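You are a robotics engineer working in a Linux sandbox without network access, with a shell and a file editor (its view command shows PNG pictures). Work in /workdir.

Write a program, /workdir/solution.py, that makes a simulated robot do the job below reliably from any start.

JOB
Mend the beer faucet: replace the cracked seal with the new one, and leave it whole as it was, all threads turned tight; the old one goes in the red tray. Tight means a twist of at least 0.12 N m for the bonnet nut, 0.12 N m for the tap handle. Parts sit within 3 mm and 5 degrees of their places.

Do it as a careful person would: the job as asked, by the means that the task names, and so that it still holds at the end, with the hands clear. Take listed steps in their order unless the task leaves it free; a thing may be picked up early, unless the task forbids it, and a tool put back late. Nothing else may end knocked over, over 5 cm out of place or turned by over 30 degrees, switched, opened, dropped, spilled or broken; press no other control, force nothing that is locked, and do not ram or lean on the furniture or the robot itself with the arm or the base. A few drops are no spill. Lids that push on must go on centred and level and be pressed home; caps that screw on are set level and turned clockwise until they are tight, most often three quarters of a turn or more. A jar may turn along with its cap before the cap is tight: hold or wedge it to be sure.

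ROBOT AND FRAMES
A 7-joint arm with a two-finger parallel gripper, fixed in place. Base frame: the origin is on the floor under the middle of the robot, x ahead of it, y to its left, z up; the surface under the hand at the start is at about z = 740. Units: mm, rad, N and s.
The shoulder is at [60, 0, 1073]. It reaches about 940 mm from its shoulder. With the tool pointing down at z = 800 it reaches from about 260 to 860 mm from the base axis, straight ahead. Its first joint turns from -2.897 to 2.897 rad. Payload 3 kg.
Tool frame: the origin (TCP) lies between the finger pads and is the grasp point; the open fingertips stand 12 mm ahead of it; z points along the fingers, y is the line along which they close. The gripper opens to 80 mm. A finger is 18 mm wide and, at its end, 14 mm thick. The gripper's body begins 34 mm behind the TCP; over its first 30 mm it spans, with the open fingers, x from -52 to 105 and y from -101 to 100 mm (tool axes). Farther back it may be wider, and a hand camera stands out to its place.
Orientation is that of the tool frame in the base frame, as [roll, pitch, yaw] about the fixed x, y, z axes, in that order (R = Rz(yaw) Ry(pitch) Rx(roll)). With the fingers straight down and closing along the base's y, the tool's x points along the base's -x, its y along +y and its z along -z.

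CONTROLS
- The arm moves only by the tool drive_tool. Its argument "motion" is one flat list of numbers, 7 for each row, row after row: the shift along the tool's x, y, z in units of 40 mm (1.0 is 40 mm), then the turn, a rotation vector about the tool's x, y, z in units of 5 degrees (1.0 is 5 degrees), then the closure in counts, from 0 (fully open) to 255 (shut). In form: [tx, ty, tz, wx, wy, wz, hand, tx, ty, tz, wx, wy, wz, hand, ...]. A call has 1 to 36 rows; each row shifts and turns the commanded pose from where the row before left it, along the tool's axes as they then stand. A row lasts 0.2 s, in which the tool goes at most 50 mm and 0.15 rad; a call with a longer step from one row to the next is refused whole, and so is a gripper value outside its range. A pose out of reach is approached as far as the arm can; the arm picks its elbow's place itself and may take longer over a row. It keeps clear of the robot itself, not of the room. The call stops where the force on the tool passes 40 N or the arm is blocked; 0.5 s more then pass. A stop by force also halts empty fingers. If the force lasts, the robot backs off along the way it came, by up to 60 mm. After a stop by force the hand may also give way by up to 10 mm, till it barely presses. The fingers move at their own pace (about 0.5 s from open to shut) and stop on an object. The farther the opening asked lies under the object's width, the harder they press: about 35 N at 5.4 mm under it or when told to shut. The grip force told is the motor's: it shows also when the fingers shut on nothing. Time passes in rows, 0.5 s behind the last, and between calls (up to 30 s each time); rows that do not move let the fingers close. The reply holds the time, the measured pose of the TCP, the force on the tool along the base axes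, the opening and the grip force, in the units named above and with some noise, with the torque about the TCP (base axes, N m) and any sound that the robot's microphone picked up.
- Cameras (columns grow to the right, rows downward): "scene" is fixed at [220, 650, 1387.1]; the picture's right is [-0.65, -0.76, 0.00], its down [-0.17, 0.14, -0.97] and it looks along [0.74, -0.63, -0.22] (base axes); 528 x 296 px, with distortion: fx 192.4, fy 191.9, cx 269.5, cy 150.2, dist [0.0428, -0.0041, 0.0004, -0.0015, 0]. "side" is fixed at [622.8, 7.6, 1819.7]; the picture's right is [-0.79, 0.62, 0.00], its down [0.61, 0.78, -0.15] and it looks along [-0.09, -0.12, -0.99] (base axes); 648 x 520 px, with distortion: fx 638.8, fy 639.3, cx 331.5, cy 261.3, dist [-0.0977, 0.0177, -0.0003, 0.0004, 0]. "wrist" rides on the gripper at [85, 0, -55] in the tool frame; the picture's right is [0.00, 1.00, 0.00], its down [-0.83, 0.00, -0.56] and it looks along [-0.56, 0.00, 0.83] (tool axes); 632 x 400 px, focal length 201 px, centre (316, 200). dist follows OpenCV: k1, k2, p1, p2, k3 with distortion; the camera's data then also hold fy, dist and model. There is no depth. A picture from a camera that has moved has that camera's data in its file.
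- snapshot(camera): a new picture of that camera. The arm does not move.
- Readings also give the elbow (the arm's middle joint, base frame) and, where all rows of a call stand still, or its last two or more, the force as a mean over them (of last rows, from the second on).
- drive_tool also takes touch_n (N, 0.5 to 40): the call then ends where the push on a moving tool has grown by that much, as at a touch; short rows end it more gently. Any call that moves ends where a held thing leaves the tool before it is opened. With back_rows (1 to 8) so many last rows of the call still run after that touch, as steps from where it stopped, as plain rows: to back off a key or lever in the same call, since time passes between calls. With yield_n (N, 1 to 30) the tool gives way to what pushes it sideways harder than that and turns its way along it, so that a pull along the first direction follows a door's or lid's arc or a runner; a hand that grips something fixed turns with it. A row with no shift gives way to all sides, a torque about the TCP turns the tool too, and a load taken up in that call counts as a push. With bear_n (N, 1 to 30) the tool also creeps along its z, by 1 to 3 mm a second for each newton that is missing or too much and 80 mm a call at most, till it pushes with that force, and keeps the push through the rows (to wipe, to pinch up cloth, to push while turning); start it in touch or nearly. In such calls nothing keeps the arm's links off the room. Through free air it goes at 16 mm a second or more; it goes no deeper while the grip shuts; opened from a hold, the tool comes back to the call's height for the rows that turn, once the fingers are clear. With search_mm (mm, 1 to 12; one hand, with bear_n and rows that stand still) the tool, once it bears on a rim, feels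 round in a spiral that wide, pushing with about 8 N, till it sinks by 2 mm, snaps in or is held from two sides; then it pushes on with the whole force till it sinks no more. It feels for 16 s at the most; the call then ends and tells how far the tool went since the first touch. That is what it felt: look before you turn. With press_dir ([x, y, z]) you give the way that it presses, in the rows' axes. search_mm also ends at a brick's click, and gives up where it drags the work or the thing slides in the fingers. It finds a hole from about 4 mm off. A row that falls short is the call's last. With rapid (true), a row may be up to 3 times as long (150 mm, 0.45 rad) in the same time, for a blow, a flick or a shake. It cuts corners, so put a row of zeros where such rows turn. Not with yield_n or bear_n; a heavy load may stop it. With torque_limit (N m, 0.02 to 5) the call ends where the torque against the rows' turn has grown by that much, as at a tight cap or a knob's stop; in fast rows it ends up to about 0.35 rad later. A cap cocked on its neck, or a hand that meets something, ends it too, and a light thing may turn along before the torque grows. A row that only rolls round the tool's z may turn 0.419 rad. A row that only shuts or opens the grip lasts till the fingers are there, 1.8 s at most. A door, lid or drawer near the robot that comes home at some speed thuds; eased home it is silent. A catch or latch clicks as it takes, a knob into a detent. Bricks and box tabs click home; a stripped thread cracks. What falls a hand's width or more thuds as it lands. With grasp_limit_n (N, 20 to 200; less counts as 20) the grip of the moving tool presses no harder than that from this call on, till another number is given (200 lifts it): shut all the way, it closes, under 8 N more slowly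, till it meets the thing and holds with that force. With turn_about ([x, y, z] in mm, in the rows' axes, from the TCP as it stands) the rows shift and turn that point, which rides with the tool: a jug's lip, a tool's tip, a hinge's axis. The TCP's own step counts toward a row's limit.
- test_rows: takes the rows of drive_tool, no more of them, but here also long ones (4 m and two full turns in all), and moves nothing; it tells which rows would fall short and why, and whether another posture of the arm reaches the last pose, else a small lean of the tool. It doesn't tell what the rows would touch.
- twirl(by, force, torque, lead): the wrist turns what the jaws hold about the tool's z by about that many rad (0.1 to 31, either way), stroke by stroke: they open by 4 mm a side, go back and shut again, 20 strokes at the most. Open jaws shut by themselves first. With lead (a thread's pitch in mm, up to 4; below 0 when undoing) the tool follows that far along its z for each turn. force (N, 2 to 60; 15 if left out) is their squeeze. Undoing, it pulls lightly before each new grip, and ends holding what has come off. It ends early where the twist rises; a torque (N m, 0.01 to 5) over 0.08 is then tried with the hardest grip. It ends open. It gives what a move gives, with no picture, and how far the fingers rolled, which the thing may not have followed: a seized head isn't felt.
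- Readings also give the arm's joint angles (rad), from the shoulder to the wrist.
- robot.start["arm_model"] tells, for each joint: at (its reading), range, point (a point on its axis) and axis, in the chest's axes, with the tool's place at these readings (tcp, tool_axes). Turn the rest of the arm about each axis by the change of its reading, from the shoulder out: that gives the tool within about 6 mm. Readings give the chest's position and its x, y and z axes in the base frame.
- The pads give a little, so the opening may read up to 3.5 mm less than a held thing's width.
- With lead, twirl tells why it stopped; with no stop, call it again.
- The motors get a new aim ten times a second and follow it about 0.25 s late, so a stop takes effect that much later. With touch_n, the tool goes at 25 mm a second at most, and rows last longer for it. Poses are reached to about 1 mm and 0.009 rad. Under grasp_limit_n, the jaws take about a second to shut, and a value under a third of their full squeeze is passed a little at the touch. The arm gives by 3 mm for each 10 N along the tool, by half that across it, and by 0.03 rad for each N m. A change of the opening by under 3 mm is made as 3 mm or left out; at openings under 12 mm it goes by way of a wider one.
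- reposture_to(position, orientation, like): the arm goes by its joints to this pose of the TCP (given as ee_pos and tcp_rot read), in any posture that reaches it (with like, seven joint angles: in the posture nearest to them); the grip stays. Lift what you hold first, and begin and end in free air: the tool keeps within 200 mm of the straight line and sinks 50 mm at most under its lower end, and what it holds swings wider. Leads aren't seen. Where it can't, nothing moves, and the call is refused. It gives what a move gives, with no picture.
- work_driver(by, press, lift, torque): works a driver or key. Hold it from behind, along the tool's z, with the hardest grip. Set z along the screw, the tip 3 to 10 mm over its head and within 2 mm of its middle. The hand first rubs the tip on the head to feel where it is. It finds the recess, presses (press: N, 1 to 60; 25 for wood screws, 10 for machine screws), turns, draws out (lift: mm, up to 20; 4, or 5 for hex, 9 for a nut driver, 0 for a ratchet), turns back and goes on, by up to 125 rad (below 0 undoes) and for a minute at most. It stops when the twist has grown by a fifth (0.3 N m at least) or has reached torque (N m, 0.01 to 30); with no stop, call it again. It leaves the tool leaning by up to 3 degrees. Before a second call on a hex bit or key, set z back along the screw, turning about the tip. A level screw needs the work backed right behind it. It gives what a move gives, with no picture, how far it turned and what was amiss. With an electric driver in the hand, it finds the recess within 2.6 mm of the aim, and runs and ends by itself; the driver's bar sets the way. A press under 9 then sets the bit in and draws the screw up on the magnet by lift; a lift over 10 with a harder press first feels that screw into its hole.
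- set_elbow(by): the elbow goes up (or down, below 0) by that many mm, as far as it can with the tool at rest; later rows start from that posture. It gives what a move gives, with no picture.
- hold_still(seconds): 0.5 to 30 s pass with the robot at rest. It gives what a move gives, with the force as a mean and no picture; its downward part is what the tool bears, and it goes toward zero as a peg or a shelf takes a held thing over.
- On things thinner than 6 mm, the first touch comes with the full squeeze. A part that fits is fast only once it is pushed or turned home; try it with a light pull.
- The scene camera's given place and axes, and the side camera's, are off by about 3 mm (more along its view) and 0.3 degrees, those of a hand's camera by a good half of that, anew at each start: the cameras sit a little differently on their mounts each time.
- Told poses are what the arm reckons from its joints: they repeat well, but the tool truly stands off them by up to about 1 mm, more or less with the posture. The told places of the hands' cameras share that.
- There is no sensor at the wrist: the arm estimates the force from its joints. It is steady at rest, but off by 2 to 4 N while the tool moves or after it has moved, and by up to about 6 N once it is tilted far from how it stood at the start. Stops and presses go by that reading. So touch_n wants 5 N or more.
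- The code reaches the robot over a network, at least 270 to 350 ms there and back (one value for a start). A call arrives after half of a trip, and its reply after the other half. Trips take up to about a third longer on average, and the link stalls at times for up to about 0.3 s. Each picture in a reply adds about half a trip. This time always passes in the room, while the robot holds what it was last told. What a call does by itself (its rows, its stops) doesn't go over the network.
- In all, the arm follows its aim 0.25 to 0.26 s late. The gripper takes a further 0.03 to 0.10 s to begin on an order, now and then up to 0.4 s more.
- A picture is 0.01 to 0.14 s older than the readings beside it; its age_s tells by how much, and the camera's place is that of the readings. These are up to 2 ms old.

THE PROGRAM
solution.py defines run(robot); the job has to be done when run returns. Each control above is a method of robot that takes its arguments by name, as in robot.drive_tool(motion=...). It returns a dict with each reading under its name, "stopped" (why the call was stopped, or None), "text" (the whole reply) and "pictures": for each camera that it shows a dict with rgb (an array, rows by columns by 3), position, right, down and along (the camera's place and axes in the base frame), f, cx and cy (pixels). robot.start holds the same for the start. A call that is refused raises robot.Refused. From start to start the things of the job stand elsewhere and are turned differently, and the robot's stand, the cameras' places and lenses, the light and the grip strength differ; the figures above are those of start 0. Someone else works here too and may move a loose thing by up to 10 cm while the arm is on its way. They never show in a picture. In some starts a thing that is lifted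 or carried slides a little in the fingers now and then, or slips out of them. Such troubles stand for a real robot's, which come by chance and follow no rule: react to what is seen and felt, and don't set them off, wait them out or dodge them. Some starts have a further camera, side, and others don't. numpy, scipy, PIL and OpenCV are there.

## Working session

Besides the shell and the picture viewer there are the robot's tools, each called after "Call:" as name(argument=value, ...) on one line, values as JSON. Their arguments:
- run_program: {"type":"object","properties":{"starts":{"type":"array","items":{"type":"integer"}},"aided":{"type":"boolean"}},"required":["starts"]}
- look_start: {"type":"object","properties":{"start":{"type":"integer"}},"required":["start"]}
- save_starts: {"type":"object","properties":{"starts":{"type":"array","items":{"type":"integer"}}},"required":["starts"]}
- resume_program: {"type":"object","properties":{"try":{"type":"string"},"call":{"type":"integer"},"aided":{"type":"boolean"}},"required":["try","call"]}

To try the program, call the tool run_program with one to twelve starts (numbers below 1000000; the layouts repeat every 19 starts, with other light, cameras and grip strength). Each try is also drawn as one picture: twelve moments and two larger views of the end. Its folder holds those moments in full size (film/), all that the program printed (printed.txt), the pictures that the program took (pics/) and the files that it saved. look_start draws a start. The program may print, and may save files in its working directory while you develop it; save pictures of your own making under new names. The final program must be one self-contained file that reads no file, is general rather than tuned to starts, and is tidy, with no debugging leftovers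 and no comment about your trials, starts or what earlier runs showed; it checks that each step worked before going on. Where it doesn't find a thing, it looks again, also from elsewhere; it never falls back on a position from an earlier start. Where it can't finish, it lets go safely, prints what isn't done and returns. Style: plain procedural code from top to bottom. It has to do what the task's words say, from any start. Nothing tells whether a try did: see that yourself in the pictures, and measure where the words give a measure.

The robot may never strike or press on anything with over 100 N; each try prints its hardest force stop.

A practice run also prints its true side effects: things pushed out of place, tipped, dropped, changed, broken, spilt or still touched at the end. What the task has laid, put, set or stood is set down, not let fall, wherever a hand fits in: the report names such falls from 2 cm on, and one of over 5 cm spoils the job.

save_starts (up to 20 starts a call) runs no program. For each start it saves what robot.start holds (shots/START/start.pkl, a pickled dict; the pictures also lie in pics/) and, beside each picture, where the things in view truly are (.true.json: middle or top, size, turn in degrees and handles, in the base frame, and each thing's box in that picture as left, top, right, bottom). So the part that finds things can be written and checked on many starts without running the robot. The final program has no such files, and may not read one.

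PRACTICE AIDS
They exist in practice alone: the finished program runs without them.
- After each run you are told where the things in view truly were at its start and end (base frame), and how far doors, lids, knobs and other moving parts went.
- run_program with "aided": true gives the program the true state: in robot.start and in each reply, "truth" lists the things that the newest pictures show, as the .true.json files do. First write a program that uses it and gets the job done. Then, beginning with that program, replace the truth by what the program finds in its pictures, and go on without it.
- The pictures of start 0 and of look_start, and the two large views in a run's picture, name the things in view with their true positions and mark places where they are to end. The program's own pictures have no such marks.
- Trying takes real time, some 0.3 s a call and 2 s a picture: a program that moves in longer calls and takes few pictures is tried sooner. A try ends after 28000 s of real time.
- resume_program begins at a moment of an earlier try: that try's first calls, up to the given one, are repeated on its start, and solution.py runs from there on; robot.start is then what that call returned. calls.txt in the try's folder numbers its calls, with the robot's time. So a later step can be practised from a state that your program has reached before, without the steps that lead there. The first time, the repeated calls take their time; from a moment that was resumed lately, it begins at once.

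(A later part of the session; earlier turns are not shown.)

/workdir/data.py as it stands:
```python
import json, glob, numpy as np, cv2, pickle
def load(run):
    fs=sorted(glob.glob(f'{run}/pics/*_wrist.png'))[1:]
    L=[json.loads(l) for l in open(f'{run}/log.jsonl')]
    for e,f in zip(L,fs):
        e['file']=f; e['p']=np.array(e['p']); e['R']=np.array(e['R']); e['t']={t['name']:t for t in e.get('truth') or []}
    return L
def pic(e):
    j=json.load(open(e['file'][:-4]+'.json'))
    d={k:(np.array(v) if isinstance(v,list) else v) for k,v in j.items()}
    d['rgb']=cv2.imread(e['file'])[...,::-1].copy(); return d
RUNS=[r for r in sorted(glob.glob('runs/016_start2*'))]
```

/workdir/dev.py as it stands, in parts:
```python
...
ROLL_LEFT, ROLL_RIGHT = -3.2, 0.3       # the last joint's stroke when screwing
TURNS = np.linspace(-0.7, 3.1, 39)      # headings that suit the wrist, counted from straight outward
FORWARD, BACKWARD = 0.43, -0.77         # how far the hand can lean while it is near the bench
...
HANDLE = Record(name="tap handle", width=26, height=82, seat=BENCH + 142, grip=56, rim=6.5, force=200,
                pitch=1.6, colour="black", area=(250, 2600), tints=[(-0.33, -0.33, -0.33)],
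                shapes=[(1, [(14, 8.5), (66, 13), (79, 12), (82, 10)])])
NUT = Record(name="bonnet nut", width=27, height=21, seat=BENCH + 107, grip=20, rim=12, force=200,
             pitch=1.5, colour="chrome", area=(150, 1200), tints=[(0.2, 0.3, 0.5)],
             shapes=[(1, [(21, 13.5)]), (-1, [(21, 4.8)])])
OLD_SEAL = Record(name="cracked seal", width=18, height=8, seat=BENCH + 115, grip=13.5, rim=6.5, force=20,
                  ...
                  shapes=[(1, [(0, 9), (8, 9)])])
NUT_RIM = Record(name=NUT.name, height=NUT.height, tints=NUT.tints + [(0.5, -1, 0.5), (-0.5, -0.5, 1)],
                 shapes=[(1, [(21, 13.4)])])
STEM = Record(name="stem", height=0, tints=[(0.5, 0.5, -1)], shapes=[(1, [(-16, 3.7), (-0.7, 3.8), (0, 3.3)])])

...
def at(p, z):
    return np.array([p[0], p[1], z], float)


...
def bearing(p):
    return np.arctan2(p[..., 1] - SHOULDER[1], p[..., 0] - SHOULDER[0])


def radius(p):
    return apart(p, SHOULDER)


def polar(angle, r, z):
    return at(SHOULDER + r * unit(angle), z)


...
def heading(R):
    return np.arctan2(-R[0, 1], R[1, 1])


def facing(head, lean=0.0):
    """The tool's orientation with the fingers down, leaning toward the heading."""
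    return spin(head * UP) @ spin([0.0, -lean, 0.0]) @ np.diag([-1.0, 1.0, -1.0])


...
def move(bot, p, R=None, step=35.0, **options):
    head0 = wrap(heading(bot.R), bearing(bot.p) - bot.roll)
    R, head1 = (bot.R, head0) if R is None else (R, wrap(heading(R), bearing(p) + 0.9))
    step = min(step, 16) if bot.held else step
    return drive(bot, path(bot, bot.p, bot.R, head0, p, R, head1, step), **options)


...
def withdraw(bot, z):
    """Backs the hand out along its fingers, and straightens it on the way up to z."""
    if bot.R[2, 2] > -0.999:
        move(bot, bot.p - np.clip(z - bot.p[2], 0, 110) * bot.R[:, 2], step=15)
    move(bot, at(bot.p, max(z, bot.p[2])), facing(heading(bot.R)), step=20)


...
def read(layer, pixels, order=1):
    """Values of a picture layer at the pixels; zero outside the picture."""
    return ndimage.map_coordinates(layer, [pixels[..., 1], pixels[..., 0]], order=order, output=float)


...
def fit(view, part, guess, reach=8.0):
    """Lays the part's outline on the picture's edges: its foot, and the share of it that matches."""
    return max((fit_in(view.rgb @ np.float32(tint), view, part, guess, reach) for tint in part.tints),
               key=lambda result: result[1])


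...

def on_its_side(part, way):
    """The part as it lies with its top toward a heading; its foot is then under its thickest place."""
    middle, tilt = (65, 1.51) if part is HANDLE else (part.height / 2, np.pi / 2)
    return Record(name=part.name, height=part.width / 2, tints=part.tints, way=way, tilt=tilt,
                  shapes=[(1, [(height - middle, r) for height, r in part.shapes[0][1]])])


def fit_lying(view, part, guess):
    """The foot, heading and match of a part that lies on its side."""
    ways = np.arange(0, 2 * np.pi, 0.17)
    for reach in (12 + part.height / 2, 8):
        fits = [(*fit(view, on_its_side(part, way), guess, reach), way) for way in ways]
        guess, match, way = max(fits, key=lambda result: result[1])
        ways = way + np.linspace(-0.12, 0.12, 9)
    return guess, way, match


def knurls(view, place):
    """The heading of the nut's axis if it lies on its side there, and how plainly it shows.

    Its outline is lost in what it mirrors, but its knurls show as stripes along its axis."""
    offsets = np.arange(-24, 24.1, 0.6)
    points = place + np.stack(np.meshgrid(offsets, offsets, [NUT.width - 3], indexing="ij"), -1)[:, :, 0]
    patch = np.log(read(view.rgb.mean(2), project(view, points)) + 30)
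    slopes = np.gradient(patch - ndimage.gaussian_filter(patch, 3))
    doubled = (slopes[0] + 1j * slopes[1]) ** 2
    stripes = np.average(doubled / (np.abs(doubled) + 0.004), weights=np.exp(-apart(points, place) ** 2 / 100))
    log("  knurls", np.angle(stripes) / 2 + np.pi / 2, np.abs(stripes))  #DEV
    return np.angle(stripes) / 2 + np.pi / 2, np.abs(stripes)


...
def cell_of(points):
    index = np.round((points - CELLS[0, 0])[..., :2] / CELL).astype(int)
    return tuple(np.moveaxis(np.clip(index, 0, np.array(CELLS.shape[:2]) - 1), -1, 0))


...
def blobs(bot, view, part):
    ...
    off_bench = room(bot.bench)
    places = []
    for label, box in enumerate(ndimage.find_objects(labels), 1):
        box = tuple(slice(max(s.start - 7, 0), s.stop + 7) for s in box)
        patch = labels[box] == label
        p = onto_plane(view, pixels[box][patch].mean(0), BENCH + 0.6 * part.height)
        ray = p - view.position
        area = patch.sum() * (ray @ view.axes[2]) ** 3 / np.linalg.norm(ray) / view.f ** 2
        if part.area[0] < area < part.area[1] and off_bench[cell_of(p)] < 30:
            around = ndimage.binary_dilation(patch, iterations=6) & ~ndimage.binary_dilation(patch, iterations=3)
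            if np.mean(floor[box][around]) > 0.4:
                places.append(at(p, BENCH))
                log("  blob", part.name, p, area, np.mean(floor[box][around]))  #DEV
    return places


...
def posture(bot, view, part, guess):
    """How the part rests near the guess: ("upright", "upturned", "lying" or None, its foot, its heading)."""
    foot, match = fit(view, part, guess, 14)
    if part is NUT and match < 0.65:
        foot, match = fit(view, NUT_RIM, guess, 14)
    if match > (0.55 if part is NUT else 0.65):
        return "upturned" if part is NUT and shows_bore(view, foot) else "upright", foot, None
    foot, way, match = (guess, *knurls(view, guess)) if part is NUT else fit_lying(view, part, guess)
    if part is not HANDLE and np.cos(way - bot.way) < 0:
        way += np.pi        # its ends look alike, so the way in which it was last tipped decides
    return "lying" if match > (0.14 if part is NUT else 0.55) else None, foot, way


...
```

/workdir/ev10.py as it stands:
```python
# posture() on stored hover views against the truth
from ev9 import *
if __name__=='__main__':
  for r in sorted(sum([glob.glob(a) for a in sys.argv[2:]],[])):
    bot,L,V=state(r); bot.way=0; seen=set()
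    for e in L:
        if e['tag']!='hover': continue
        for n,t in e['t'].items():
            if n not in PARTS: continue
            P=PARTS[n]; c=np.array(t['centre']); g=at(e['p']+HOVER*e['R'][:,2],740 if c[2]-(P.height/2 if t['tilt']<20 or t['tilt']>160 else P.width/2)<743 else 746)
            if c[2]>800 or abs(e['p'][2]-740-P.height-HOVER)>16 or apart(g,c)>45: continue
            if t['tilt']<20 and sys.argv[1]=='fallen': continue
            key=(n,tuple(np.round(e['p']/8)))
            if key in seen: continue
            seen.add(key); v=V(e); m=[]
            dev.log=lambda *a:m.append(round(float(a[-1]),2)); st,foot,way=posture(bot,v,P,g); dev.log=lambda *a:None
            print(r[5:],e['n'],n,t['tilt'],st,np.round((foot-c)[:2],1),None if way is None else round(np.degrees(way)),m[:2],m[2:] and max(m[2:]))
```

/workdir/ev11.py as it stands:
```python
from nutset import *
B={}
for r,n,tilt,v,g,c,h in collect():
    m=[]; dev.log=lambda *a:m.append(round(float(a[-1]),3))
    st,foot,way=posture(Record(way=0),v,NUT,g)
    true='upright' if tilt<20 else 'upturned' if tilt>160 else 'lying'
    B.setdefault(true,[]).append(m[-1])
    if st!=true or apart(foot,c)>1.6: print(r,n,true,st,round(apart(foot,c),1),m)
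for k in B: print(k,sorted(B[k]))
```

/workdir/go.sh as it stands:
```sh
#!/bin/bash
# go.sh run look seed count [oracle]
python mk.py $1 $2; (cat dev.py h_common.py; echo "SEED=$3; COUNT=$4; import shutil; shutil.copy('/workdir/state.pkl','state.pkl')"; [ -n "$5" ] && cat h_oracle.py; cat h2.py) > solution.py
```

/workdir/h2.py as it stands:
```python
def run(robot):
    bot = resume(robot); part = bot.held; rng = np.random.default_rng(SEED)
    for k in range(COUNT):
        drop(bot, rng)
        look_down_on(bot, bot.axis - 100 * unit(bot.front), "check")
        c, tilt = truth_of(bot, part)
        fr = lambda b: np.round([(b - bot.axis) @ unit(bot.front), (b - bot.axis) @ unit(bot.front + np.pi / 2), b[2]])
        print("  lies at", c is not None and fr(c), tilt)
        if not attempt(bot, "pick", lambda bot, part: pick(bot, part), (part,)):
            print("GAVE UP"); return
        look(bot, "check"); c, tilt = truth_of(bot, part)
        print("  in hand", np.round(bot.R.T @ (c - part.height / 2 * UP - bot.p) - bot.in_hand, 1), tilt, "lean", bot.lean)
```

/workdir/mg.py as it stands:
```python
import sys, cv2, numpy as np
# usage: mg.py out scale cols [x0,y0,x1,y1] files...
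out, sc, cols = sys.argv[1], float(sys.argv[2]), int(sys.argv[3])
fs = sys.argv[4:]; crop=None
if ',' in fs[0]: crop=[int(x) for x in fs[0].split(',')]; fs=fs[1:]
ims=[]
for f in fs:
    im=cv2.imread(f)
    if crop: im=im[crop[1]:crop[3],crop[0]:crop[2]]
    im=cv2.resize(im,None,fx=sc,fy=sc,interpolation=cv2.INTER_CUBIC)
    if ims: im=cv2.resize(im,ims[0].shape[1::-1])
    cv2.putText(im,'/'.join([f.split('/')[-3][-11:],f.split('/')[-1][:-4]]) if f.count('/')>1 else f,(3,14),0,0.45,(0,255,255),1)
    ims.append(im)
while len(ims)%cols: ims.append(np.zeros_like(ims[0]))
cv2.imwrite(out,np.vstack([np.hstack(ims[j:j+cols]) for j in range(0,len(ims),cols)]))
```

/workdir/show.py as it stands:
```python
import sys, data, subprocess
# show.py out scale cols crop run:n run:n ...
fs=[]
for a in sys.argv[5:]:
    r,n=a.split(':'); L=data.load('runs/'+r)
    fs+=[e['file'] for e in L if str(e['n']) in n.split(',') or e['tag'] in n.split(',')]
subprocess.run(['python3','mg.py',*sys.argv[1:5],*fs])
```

View /workdir/runs/034_start242/film.png

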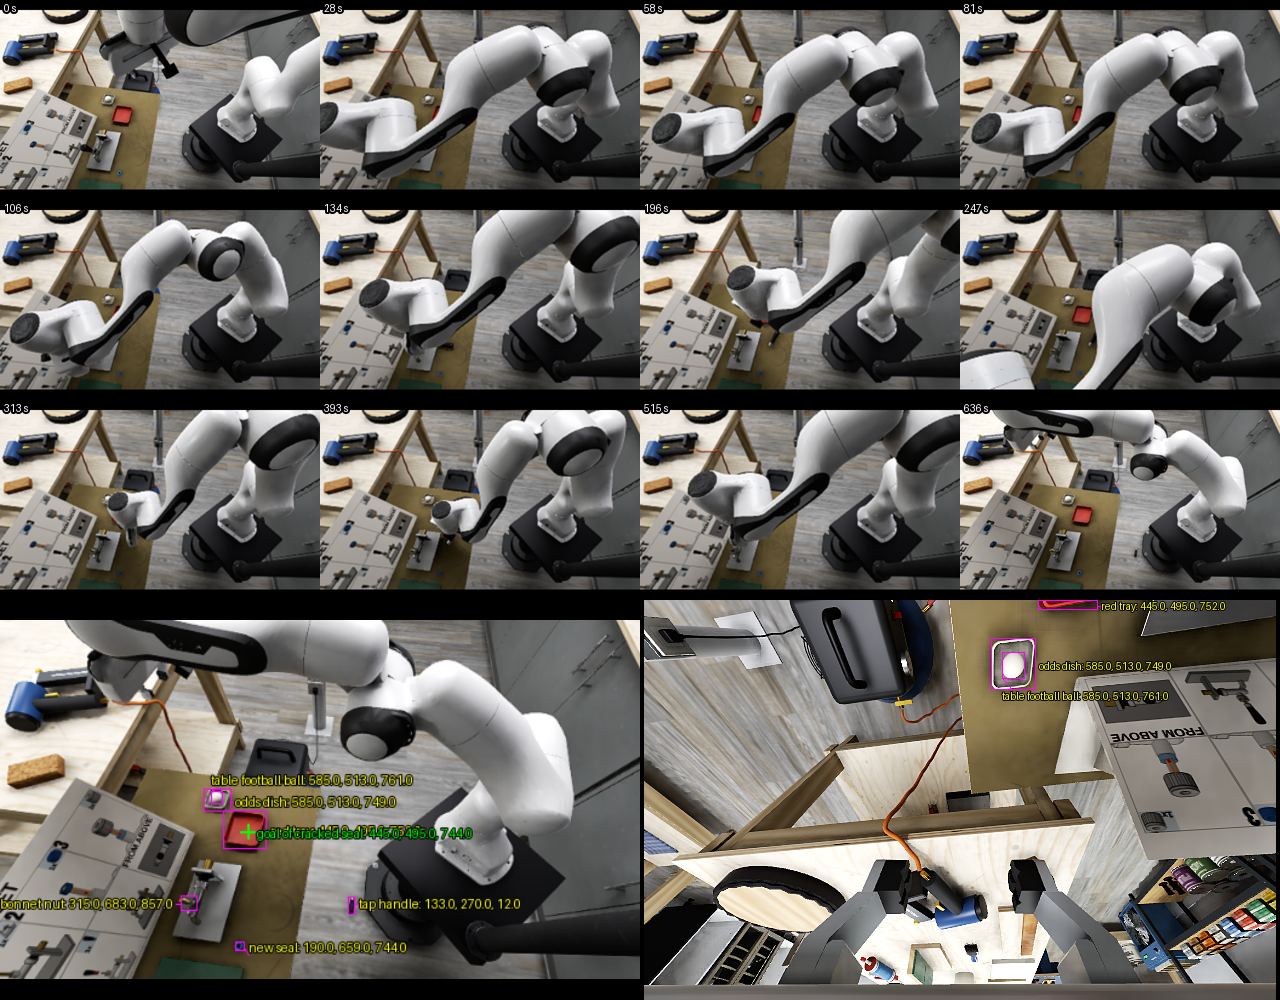

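```bash
cd /workdir && python show.py v/a.png 2 3 166,50,466,350 034_start242:5,9,24,8,41,52; grep -A60 "LOOK 9 " runs/034_start242/trace.txt | grep fit | awk '{print $NF}' | tr '\n' ' '; echo; for r in 025_start238 026_start238 026_start241 026_start243 026_start244 026_start245 027_start244; do echo == $r; grep -B7 "slipped out" runs/$r/trace.txt | cut -c1-150 | grep -v "  fit"; done
```

```text
0.14 0.15 0.16 0.21 0.23 0.18 0.1 0.12 0.09 0.11 0.13 0.19 0.44 0.36 0.48 0.32 0.23 0.22 0.15 0.11 0.15 0.17 0.22 0.21 0.2 0.21 0.17 0.15 0.14 0.22 0.38 0.43 0.42 0.23 0.22 0.19 0.18 0.13 0.43 0.4 0.28 0.44 0.47 0.51 0.49 0.49 0.44 
== 025_start238
    t114.4 p[173.4, 682.7, 953.2] r[-3.14, 0.0, -1.835] F[-0.9, -0.2, -0.7] Tz0.03 w25.2 q7 0.094 
    t117.2 p[173.5, 682.5, 953.5] r[3.14, 0.0, 1.459] F[1.1, 0.3, 0.4] Tz0.07 w25.2 q7 -3.0 
    t118.5 p[173.1, 682.6, 957.0] r[3.14, 0.0, 1.461] F[1.2, 0.2, -0.3] Tz0.09 w25.2 q7 -3.004 
  stroke 969.97 rise 3.5
    t120.4 p[173.8, 682.4, 988.6] r[3.14, 0.0, 1.461] F[0.6, 0.5, -0.1] Tz0.17 w25.2 q7 -3.014 
    t125.2 p[49.1, 560.1, 990.4] r[3.138, -0.002, -1.384] F[1.3, 1.0, -1.1] Tz0.17 w0.0 q7 -0.136 stopped in row 20: the held thing left the tool; the
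## STOP 125.2 stopped in row 20: the held thing left the tool; the commanded pose is now the measured one
## TROUBLE the tap handle slipped out of the fingers
== 026_start238
    t122.3 p[173.3, 682.5, 943.4] r[-3.138, 0.0, -1.815] F[-0.3, 0.5, -0.3] Tz0.16 w24.4 q7 0.084 
    t125.0 p[173.5, 682.9, 943.9] r[3.138, 0.0, 1.468] F[0.1, 0.3, -0.9] Tz0.04 w24.1 q7 -2.986 
    t126.2 p[173.7, 683.2, 947.4] r[3.138, 0.0, 1.468] F[0.5, 0.9, -1.5] Tz-0.08 w24.1 q7 -2.988 
  stroke 970.05 rise 3.5
    t128.5 p[173.4, 682.8, 994.0] r[3.138, 0.0, 1.468] F[0.6, -0.2, 0.0] Tz0.14 w24.1 q7 -3.005 
    t133.2 p[66.6, 607.9, 991.0] r[3.136, 0.0, -1.253] F[0.5, -0.2, -1.1] Tz0.08 w0.0 q7 -0.272 stopped in row 19: the held thing left the tool; the c
## STOP 133.2 stopped in row 19: the held thing left the tool; the commanded pose is now the measured one
## TROUBLE the tap handle slipped out of the fingers
== 026_start241
    t566.9 p[437.6, -8.6, 759.3] r[3.136, -0.004, 3.119] F[-0.9, -0.8, 1.6] Tz0.12 w50.0 q7 0.628 
    t567.9 p[437.4, -9.1, 760.1] r[-3.14, 0.0, 3.118] F[-0.1, -0.7, 0.7] Tz0.21 w50.0 q7 0.644 
    t569.2 p[437.4, -8.9, 760.0] r[-3.14, 0.0, 3.118] F[0.0, -0.6, 0.8] Tz0.2 w27.2 q7 0.644 
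  LOOK 46 gripped new seal [606.0, 260.0, 859.0] 0; bonnet nut [438.0, -9.0, 751.0] 0; tap handle [433.0, 196.0, 781.0] 0; cracked seal [566.0, 37.0, 
    t571.2 p[437.1, -9.6, 785.2] r[-3.14, 0.0, 3.117] F[-1.1, -0.1, -1.8] Tz-0.1 w27.2 q7 0.513 
    t573.0 p[436.1, -8.8, 957.2] r[3.141, 0.004, 3.121] F[-0.5, 0.1, -1.3] Tz0.02 w0.0 q7 -0.354 stopped in row 5: the held thing left the tool; the c
## STOP 573.0 stopped in row 5: the held thing left the tool; the commanded pose is now the measured one
## TROUBLE the bonnet nut slipped out of the fingers
--
    t843.0 p[426.6, 194.2, 801.9] r[-3.137, -0.007, -2.745] F[-0.7, -1.3, 2.2] Tz0.18 w48.0 q7 -0.759 
    t844.1 p[427.2, 193.2, 801.8] r[-3.137, -0.005, -2.754] F[-1.4, -0.9, 1.9] Tz0.19 w48.0 q7 -0.752 
    t845.8 p[427.2, 193.2, 801.8] r[-3.137, -0.005, -2.754] F[-1.3, -0.9, 1.9] Tz0.18 w25.0 q7 -0.752 
  LOOK 65 gripped new seal [598.0, 261.0, 859.0] 0; bonnet nut [599.0, 261.0, 858.0] 0; tap handle [433.0, 196.0, 781.0] 0; cracked seal [566.0, 37.0,
    t847.7 p[426.8, 193.1, 826.8] r[-3.137, -0.005, -2.754] F[-0.8, -0.1, -1.5] Tz0.04 w25.0 q7 -0.705 
    t849.3 p[427.3, 193.8, 946.1] r[-3.138, -0.007, -2.754] F[-1.2, -0.3, -0.6] Tz0.15 w0.0 q7 -0.552 stopped in row 4: the held thing left the tool; 
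## STOP 849.3 stopped in row 4: the held thing left the tool; the commanded pose is now the measured one
## TROUBLE the tap handle slipped out of the fingers
== 026_start243
    t509.3 p[383.8, 528.7, 760.0] r[-3.14, 0.0, -1.522] F[-0.5, -1.0, 0.6] Tz-0.07 w49.6 q7 -0.279 
    t510.3 p[383.2, 528.1, 760.0] r[-3.14, 0.0, -1.522] F[0.5, -1.1, 0.7] Tz-0.14 w49.6 q7 -0.278 
    t511.5 p[383.2, 528.1, 759.9] r[3.138, 0.002, -1.522] F[1.2, -1.1, -0.2] Tz-0.06 w27.0 q7 -0.284 
  LOOK 34 gripped new seal [556.0, 360.0, 859.0] 0; bonnet nut [383.0, 529.0, 751.0] 0; tap handle [388.0, 397.0, 781.0] 0;
    t513.4 p[382.6, 528.0, 784.4] r[3.138, 0.002, -1.522] F[1.4, -1.9, -1.2] Tz-0.11 w27.0 q7 -0.298 
    t514.6 p[382.7, 528.1, 892.7] r[-3.141, 0.0, -1.52] F[1.1, -0.2, 1.1] Tz-0.23 w0.0 q7 -0.375 stopped in row 4: the held thing left the tool; the c
## STOP 514.6 stopped in row 4: the held thing left the tool; the commanded pose is now the measured one
## TROUBLE the bonnet nut slipped out of the fingers
== 026_start244
    t445.0 p[522.8, 657.8, 761.2] r[-3.14, 0.236, -2.183] F[0.6, 0.5, -1.5] Tz0.01 w23.1 q7 0.251 
    t446.8 p[523.1, 657.6, 761.7] r[-3.138, 0.238, -2.183] F[0.8, 0.2, -1.4] Tz-0.03 w17.6 q7 0.253 
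  LOOK 23 gripped new seal [522.0, 660.0, 751.0] 1; bonnet nut [428.0, 297.0, 750.0] 0; tap handle [443.0, 429.0, 781.0] 0;
    t448.7 p[517.7, 649.3, 787.4] r[-3.138, 0.238, -2.183] F[-0.7, 2.3, -0.9] Tz-0.08 w17.6 q7 0.272 
    t451.3 p[506.9, 633.9, 954.2] r[-3.14, 0.238, -2.183] F[-0.7, 0.2, 0.4] Tz-0.08 w17.6 q7 0.239 
    t453.3 p[570.3, 512.3, 954.5] r[3.14, 0.239, -2.36] F[0.0, 3.0, 0.1] Tz-0.25 w0.0 q7 0.255 stopped in row 5: the held thing left the tool; the com
## STOP 453.3 stopped in row 5: the held thing left the tool; the commanded pose is now the measured one
## TROUBLE the new seal slipped out of the fingers
== 026_start245
    t109.0 p[278.9, 647.1, 943.3] r[-3.138, -0.002, -1.988] F[-1.2, 0.0, 0.8] Tz-0.06 w24.4 q7 0.093 
    t111.7 p[279.2, 647.5, 943.8] r[3.136, 0.003, 1.306] F[-1.0, -1.2, 4.4] Tz-0.03 w24.4 q7 -2.993 
    t112.9 p[278.9, 647.2, 946.7] r[3.135, 0.005, 1.3] F[-0.8, -1.2, 0.8] Tz-0.14 w24.4 q7 -2.99 
  stroke 969.56 rise 2.9
    t115.1 p[279.4, 647.4, 994.3] r[3.135, 0.005, 1.3] F[-0.2, -1.7, 1.7] Tz0.02 w24.4 q7 -3.009 
    t120.2 p[173.6, 564.7, 990.9] r[3.136, 0.003, -1.638] F[-0.1, -1.8, 1.6] Tz0.02 w0.0 q7 -0.096 stopped in row 22: the held thing left the tool; th
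## STOP 120.2 stopped in row 22: the held thing left the tool; the commanded pose is now the measured one
## TROUBLE the tap handle slipped out of the fingers
--
    t591.4 p[247.9, 412.0, 760.4] r[-3.138, 0.0, -1.602] F[0.4, -2.5, 1.3] Tz-0.1 w49.9 q7 -0.073 
    t592.4 p[247.8, 412.0, 760.3] r[-3.138, 0.0, -1.602] F[0.3, -2.5, 1.4] Tz-0.1 w49.9 q7 -0.073 
    t593.7 p[247.4, 411.9, 760.1] r[-3.138, 0.0, -1.602] F[-0.6, -2.6, 0.9] Tz-0.12 w27.1 q7 -0.072 
  LOOK 51 gripped new seal [280.0, 647.0, 859.0] 0; bonnet nut [247.0, 412.0, 751.0] 0; tap handle [175.0, 533.0, 752.0] 87; cracked seal [410.0, 461.
    t595.5 p[247.1, 412.3, 785.3] r[-3.138, -0.007, -1.602] F[-0.5, -2.6, 1.4] Tz-0.19 w27.1 q7 -0.113 
    t597.0 p[247.1, 411.4, 899.7] r[-3.138, -0.005, -1.602] F[0.0, -1.8, 2.6] Tz-0.19 w0.0 q7 -0.37 stopped in row 4: the held thing left the tool; th
## STOP 597.0 stopped in row 4: the held thing left the tool; the commanded pose is now the measured one
## TROUBLE the bonnet nut slipped out of the fingers
== 027_start244
    t360.4 p[605.7, 410.3, 868.4] r[-3.136, 0.005, -3.098] F[-0.1, 1.7, -1.6] Tz-0.1 w35.8 q7 0.674 
    t361.4 p[605.8, 408.7, 869.4] r[-3.138, 0.005, -3.098] F[1.0, 1.0, -1.1] Tz0.0 w35.8 q7 0.672 
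    t362.4 p[605.7, 410.4, 869.2] r[-3.136, 0.005, -3.098] F[0.7, 1.3, -0.6] Tz0.02 w35.8 q7 0.674 
    t363.4 p[606.4, 409.4, 869.4] r[-3.136, 0.005, -3.098] F[0.4, 1.6, -0.1] Tz-0.1 w35.8 q7 0.672 
    t365.2 p[606.1, 409.4, 869.3] r[-3.138, 0.005, -3.098] F[0.3, 3.1, 0.2] Tz-0.15 w17.5 q7 0.67 
    t367.2 p[605.4, 410.2, 896.7] r[3.142, 0.007, -3.1] F[0.4, 1.6, -0.2] Tz-0.1 w8.7 q7 0.668 stopped in row 5: the held thing left the tool; the com
## STOP 367.2 stopped in row 5: the held thing left the tool; the commanded pose is now the measured one
## TROUBLE the cracked seal slipped out of the fingers
--
    t896.4 p[521.2, 448.9, 990.1] r[-3.141, 0.005, -2.369] F[0.4, 1.5, -0.4] Tz-0.29 w25.1 q7 0.089 
  LOOK 65 spot new seal [605.0, 411.0, 859.0] 0; bonnet nut [605.0, 412.0, 858.0] 0; tap handle [521.0, 448.0, 968.0] 3;
  spot [496. 440. 740.] -0.7
  heading -0.7 12.52 11.12
    t899.0 p[496.4, 439.2, 990.4] r[-3.14, 0.0, -3.046] F[1.7, 0.6, -0.8] Tz-0.15 w25.1 q7 0.754 
    t902.0 p[496.5, 439.8, 931.5] r[-3.14, -0.002, -3.052] F[0.1, 1.1, -0.3] Tz-0.13 w0.0 q7 0.78 stopped in row 4: the held thing left the tool; the 
## STOP 902.0 stopped in row 4: the held thing left the tool; the commanded pose is now the measured one
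## TROUBLE the tap handle slipped out of the fingers
```

View /workdir/v/a.png

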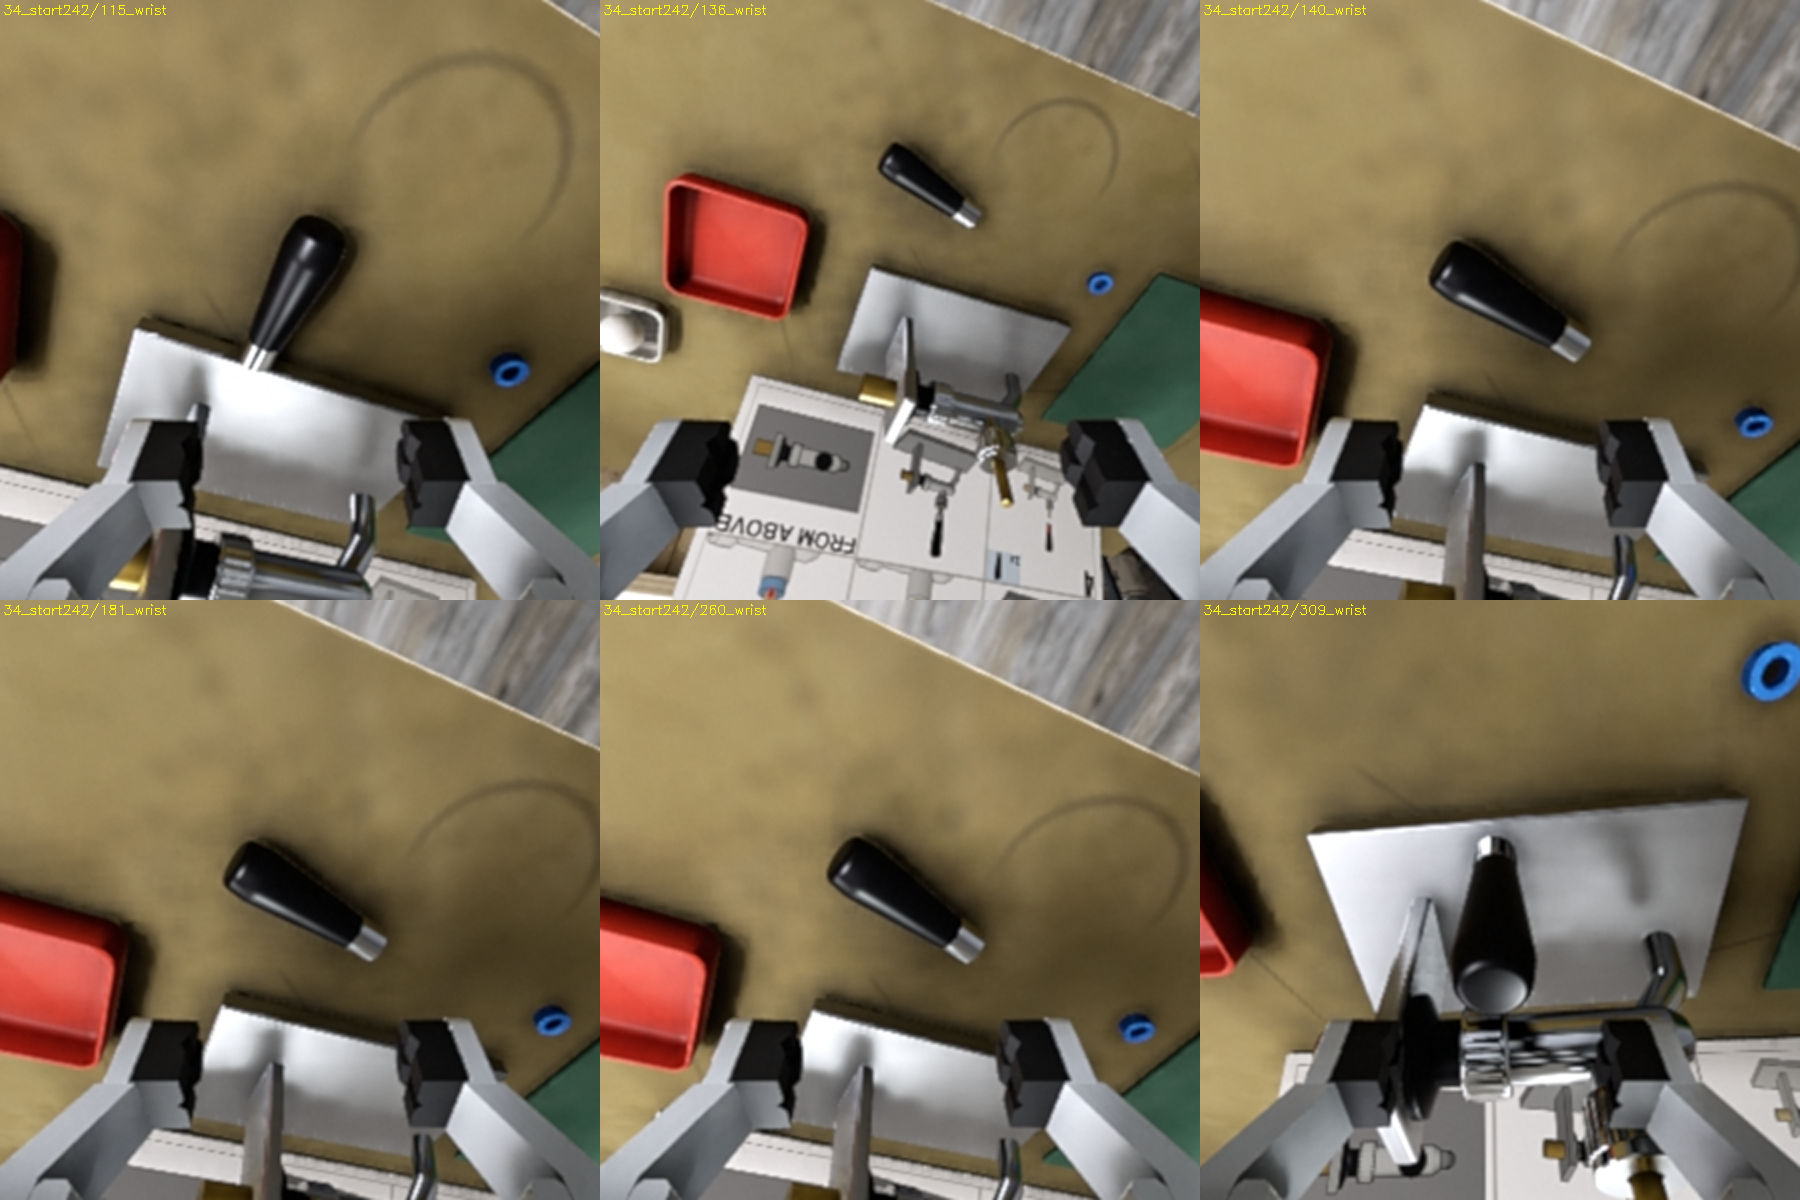

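```bash
cd /workdir && python - <<'EOF'
s=open('dev.py').read()
old=s[s.index("    ways = np.arange(0, 2 * np.pi, 0.17)"):s.index("def knurls")]
s=s.replace(old,'''    way = 0.0
    for spread in (np.arange(0, np.pi, 0.17), np.linspace(-0.16, 0.16, 9)):
        fits = [(*fit(view, on_its_side(part, one), guess, 12 + part.height / 2), one)
                for one in np.append(way + spread, way + spread + np.pi)]
        foot, match, way = max(fits, key=lambda result: result[1])
    return foot, way, match


''')
s=s.replace('''    move(bot, at(bot.p, max(z, bot.p[2])), facing(heading(bot.R)), step=20)''','''    move(bot, polar(bearing(bot.p), min(radius(bot.p), 770), max(z, bot.p[2])), facing(heading(bot.R)), step=20)''')
s=s.replace('''and off_bench[cell_of(p)] < 30:''','''and off_bench[cell_of(p)] < 30 and 270 < radius(p) < 860:''')
open('dev.py','w').write(s)
EOF
python ev10.py fallen 'runs/034*' 'runs/026_start245' 'runs/026_start238' 2>&1 | tail -20
python - <<'EOF'
import data,re,numpy as np
for r in '025_start238 026_start238 026_start241 026_start243 026_start244 026_start245 027_start244'.split():
    T=open(f'/workdir/runs/{r}/trace.txt').read().split('\n')
    for i,l in enumerate(T):
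        m=re.search('TROUBLE the (.*) slipped',l)
        if m:
            p=re.search(r'p\[(.*?)\]',T[i-2]).group(1)
            nxt=[re.search(m.group(1)+r' (\[.*?\] \d+)',x) for x in T[i:] if 'LOOK' in x]
            print(r,m.group(1),p,[x.group(1) for x in nxt if x][:2])
EOF
```

```text
026_start245 32 tap handle 87 lying [ -5.4 -23.2] 256 [0.22, 0.18] 0.81
026_start245 56 bonnet nut 180 upturned [-0.1  0. ] None [0.79, 0.11] []
026_start245 83 bonnet nut 180 upturned [-0.8  0.1] None [0.8, 0.3] []
034_start242 5 tap handle 87 lying [-18.  -19.6] 224 [0.29, 0.18] 1.0
034_start242 9 tap handle 87 lying [ 10.6 -23.2] 297 [0.13, 0.14] 0.9
034_start242 37 tap handle 87 lying [-17.5 -20.4] 226 [0.2, 0.23] 1.0
034_start242 41 tap handle 87 lying [  4.5 -28. ] 295 [0.17, 0.19] 0.67
025_start238 tap handle 49.1, 560.1, 990.4 ['[124.0, 493.0, 752.0] 87', '[124.0, 493.0, 752.0] 87']
026_start238 tap handle 66.6, 607.9, 991.0 ['[-597.0, 220.0, 12.0] 87', '[-597.0, 220.0, 12.0] 87']
026_start241 bonnet nut 436.1, -8.8, 957.2 ['[439.0, 9.0, 750.0] 0', '[439.0, 9.0, 750.0] 0']
026_start241 tap handle 427.3, 193.8, 946.1 ['[446.0, 166.0, 752.0] 87', '[446.0, 166.0, 752.0] 87']
026_start243 bonnet nut 382.7, 528.1, 892.7 ['[319.0, 567.0, 750.0] 180', '[319.0, 567.0, 750.0] 180']
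026_start244 new seal 570.3, 512.3, 954.5 ['[482.0, 565.0, 750.0] 180', '[482.0, 565.0, 750.0] 180']
026_start245 tap handle 173.6, 564.7, 990.9 ['[175.0, 533.0, 752.0] 87', '[175.0, 533.0, 752.0] 87']
026_start245 bonnet nut 247.1, 411.4, 899.7 ['[308.0, 422.0, 750.0] 180', '[308.0, 422.0, 750.0] 180']
027_start244 cracked seal 605.4, 410.2, 896.7 ['[605.0, 410.0, 859.0] 0', '[605.0, 410.0, 859.0] 0']
027_start244 tap handle 496.5, 439.8, 931.5 ['[464.0, 471.0, 752.0] 87', '[464.0, 471.0, 752.0] 87']
```

```bash
cd /workdir && python - <<'EOF'
import data
for r in ['027_start228','027_start3']:
    print([(e['n'],e['tag'],e['held']) for e in data.load('runs/'+r) if e['held']])
EOF
./go.sh 027_start228 20 3 6 o
```

```text
[(10, 'spot', 'tap handle'), (15, 'spot', 'bonnet nut'), (20, 'tray', 'cracked seal'), (27, 'gripped', 'new seal'), (28, 'over stem', 'new seal'), (37, 'gripped', 'bonnet nut'), (38, 'over stem', 'bonnet nut'), (49, 'gripped', 'tap handle'), (50, 'over stem', 'tap handle')]
[(10, 'spot', 'tap handle'), (15, 'spot', 'bonnet nut'), (20, 'tray', 'cracked seal'), (27, 'gripped', 'new seal'), (28, 'over stem', 'new seal'), (37, 'gripped', 'bonnet nut'), (38, 'over stem', 'bonnet nut'), (49, 'gripped', 'tap handle'), (50, 'over stem', 'tap handle')]
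tray cracked seal CALL 226 375.6 s snapshot {'new seal': array([702.,  25., 740.]), 'bonnet nut': array([779., -11., 740.]), 'tap handle': array([547., -67., 740.])}
```

Call:
resume_program(try="027_start228", call=226, aided=true)

```text
start 228: the program ran to its end; ended at 774 s after 173 calls; force stops 0; side effects: faucet old seal was dropped, not set down; picture: runs/035_start228/film.png
truly, at the start (base frame, mm): new seal middle [702.0, 25.0, 750.0], turned 121.0 degrees; bonnet nut middle [647.0, -138.0, 857.0], turned -135.0 degrees; tap handle middle [647.0, -138.0, 923.0], turned -135.0 degrees; faucet scrap top [460.0, -269.0, 744.0], turned -135.0 degrees
truly, at the end (base frame, mm): new seal middle [702.0, 25.0, 750.0], turned 121.0 degrees; bonnet nut middle [779.0, -11.0, 756.0], turned 53.0 degrees; tap handle middle [547.0, -67.0, 781.0], turned 98.0 degrees; cracked seal middle [694.0, -60.0, 744.0], turned -109.0 degrees; faucet scrap top [460.0, -269.0, 744.0], turned -135.0 degrees; red tray middle [460.0, -269.0, 752.0], turned -135.0 degrees; table football ball middle [536.0, -371.0, 761.0], turned 125.0 degrees; odds dish middle [536.0, -371.0, 749.0], turned -145.0 degrees; beer faucet middle [630.0, -156.0, 819.0], turned -135.0 degrees
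DROP from [ 44.  77. 924.]
  lies at [-27.  87. 744.] 0
WRONG 4 None for upright
no match at hover cracked seal
no match at hover cracked seal
Trying to pick: the cracked seal was not found.
WRONG 20 None for upright
no match at hover cracked seal
Trying to pick: the cracked seal was not found.
WRONG 30 None for upright
no match at hover cracked seal
no match at hover cracked seal
Trying to pick: the cracked seal was not found.
no match at hover cracked seal
WRONG 48 None for upright
no match at hover cracked seal
Trying to pick: the cracked seal was not found.
WRONG 56 None for upright
no match at hover cracked seal
Trying to pick: the cracked seal was not found.
GAVE UP
```

```bash
cd /workdir && python show.py v/a.png 3 3 216,90,416,290 035_start228:3,4,20,30,48,56; grep -A4 -E "LOOK (3|4) " runs/035_start228/trace.txt | cut -c1-220; python - <<'EOF'
import data,glob
for r in sorted(glob.glob('runs/02[5-7]*')):
    L=data.load(r)
    print(r[5:],[e['n'] for e in L if e['tag']=='in tray'],end='; ')
EOF
grep -h -A2 "in tray" runs/02[5-7]*/trace.txt | grep fit | awk '{print $NF}' | tr '\n' ' '
```

```text
  LOOK 3 high new seal [702.0, 25.0, 750.0] 0; bonnet nut [779.0, -11.0, 756.0] 0; tap handle [547.0, -67.0, 781.0] 0; cracked seal [694.0, -60.0, 744.0] 0;
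  blob cracked seal [689.52 -60.61 744.8 ] 202.63 0.99
  heading 0.6 0.0 -70.45
    t400.3 p[690.1, -60.9, 989.2] r[-3.14, -0.003, -2.635] F[1.0, -0.7, 1.4] Tz0.22 w40.1 q7 -0.532 
    t409.6 p[689.8, -60.8, 780.5] r[-3.136, 0.003, -2.639] F[-0.2, 0.4, 2.0] Tz0.08 w40.1 q7 -0.468 
  LOOK 4 hover new seal [702.0, 25.0, 750.0] 0; bonnet nut [779.0, -11.0, 756.0] 0; tap handle [547.0, -67.0, 781.0] 0; cracked seal [694.0, -60.0, 744.0] 0;
  fit cracked seal [695.12 -60.14 740.  ] off [5.6  0.48] dz 0.26 match 0.56
  fit cracked seal [677.11 -64.14 740.  ] off [-12.4   -3.53] dz 0.02 match 0.08
  fit cracked seal [689.74 -63.4  740.  ] off [ 0.23 -2.79] dz 0.03 match 0.3
  fit cracked seal [673.76 -62.97 740.  ] off [-15.75  -2.35] dz 0.01 match 0.12
025_start228 [19]; 025_start229 [18]; 025_start231 [18]; 025_start232 [18]; 025_start233 [18]; 025_start234 [30]; 025_start235 [18]; 025_start236 [18]; 025_start237 [21]; 025_start238 [19]; 025_start239 [18]; 025_start240 [18]; 026_start228 [18]; 026_start229 [18]; 026_start231 [18]; 026_start234 [18]; 026_start237 [18]; 026_start238 [20]; 026_start241 [29]; 026_start242 [19]; 026_start243 [18]; 026_start244 [18]; 026_start245 [19]; 026_start246 [18]; 027_start112 [21]; 027_start228 [21]; 027_start237 [21]; 027_start242 [21]; 027_start244 [24]; 027_start3 [21]; 0.16 0.91 0.28 1.0 0.17 0.94 0.22 1.0 0.22 1.0 0.32 1.0 0.13 1.0 0.25 0.97 0.28 1.0 0.13 1.0 0.19 1.0 0.28 0.91 0.19 0.97 0.15 1.0 0.28 1.0 0.19 0.91 0.19 1.0 0.22 1.0 
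```

View /workdir/v/a.png

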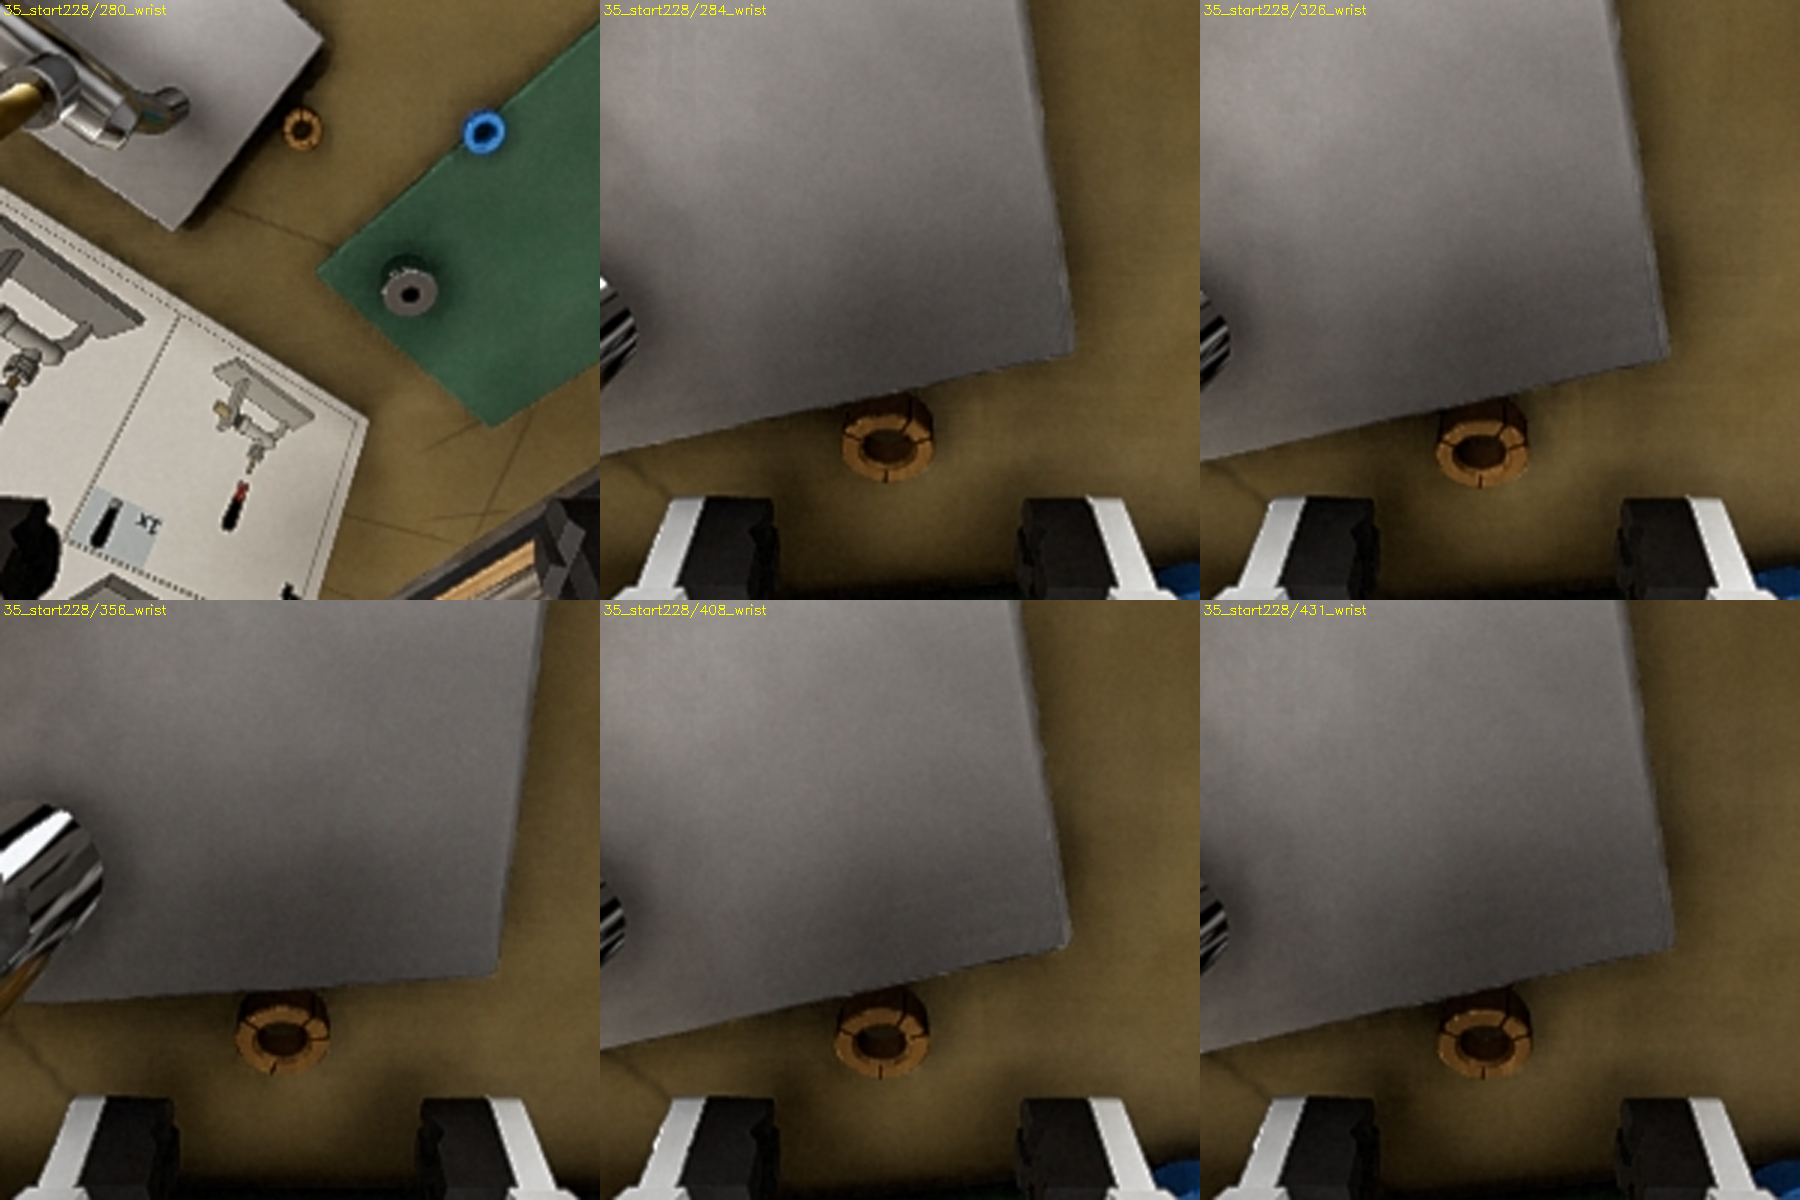

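```bash
cd /workdir && python - <<'EOF'
s=open('dev.py').read()
a=s.index("NUT_RIM = Record"); b=s.index("STEM = Record")
s=s[:a]+s[b:]
s=s.replace('''tints=[(0.2, 0.3, 0.5)],
             shapes''','''tints=[(0.2, 0.3, 0.5), (0.5, -1, 0.5), (-0.5, -0.5, 1)],
             shapes''')
s=s.replace('''    if part is NUT and match < 0.65:
        foot, match = fit(view, NUT_RIM, guess, 14)
    if match > (0.55 if part is NUT else 0.65):''','''    if match < 0.65 and part is not HANDLE:
        foot, match = fit(view, top_edge(part), guess, 14)
    if match > 0.58:''')
s=s.replace('''def on_its_side(part, way):''','''def top_edge(part):
    """The part with only its upper edge for an outline, which shows even if the rest is hidden."""
    return Record(name=part.name, height=part.height, tints=part.tints, shapes=[(1, [(part.height, part.width / 2)])])


def on_its_side(part, way):''')
s=s.replace("TURNS = np.linspace(-0.7, 3.1, 39)  ","TURNS = np.linspace(-1.3, 3.3, 47)  ")
open('dev.py','w').write(s)
EOF
python ev11.py; python ev10.py all 'runs/035*' 'runs/034*' | cut -c1-150;  ./go.sh 027_start228 20 3 6 o
```

```text
025_start232 27 upright upright 1.7 [0.989, 0.149, 0.733, 0.029]
027_start242 37 upright upright 1.9 [0.945, 0.264, 0.067, 0.021]
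031_start228 10 lying lying 2.1 [0.325, 0.049, 0.169, 0.414, 0.069, 0.237, 0.265]
upright [0.006, 0.007, 0.008, 0.009, 0.009, 0.009, 0.01, 0.01, 0.011, 0.011, 0.011, 0.012, 0.012, 0.013, 0.014, 0.014, 0.014, 0.015, 0.016, 0.016, 0.017, 0.018, 0.018, 0.02, 0.02, 0.021, 0.021, 0.022, 0.023, 0.023, 0.027, 0.029, 0.03, 0.03, 0.03, 0.03, 0.035, 0.035, 0.042, 0.043, 0.046, 0.046]
upturned [0.112, 0.243, 0.247, 0.297, 0.384, 0.4, 0.412, 0.427, 0.429, 0.439, 0.448, 0.456, 0.478, 0.479, 0.48, 0.489, 0.495]
lying [0.265, 0.336, 0.346]
034_start242 5 tap handle 87 lying [-18.  -19.6] 224 [0.29, 0.18] 1.0
034_start242 9 tap handle 87 lying [ 10.6 -23.2] 297 [0.13, 0.14] 0.9
034_start242 29 tap handle 0 upright [-0.8 -0.5] None [0.83] []
034_start242 30 tap handle 0 None [21.7 30.9] 413 [0.33, 0.14] 0.49
034_start242 37 tap handle 87 lying [-17.5 -20.4] 226 [0.2, 0.23] 1.0
034_start242 41 tap handle 87 lying [  4.5 -28. ] 295 [0.17, 0.19] 0.67
034_start242 46 tap handle 0 upright [-0.3 -1. ] None [0.87] []
034_start242 52 tap handle 0 None [5.1 7. ] 199 [0.49, 0.36] 0.45
035_start228 4 cracked seal 0 upright [ 0.7 -0.3] None [0.56, 0.12] 0.93
035_start228 20 cracked seal 0 upright [ 0.9 -0.4] None [0.56, 0.1] 0.95
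035_start228 30 cracked seal 0 upright [ 0.7 -0.6] None [0.54, 0.09] 1.0
035_start228 56 cracked seal 0 upright [ 0.5 -0.5] None [0.49, 0.12] 0.95
tray cracked seal CALL 226 375.6 s snapshot {'new seal': array([702.,  25., 740.]), 'bonnet nut': array([779., -11., 740.]), 'tap handle': array([547., -67., 740.])}
```

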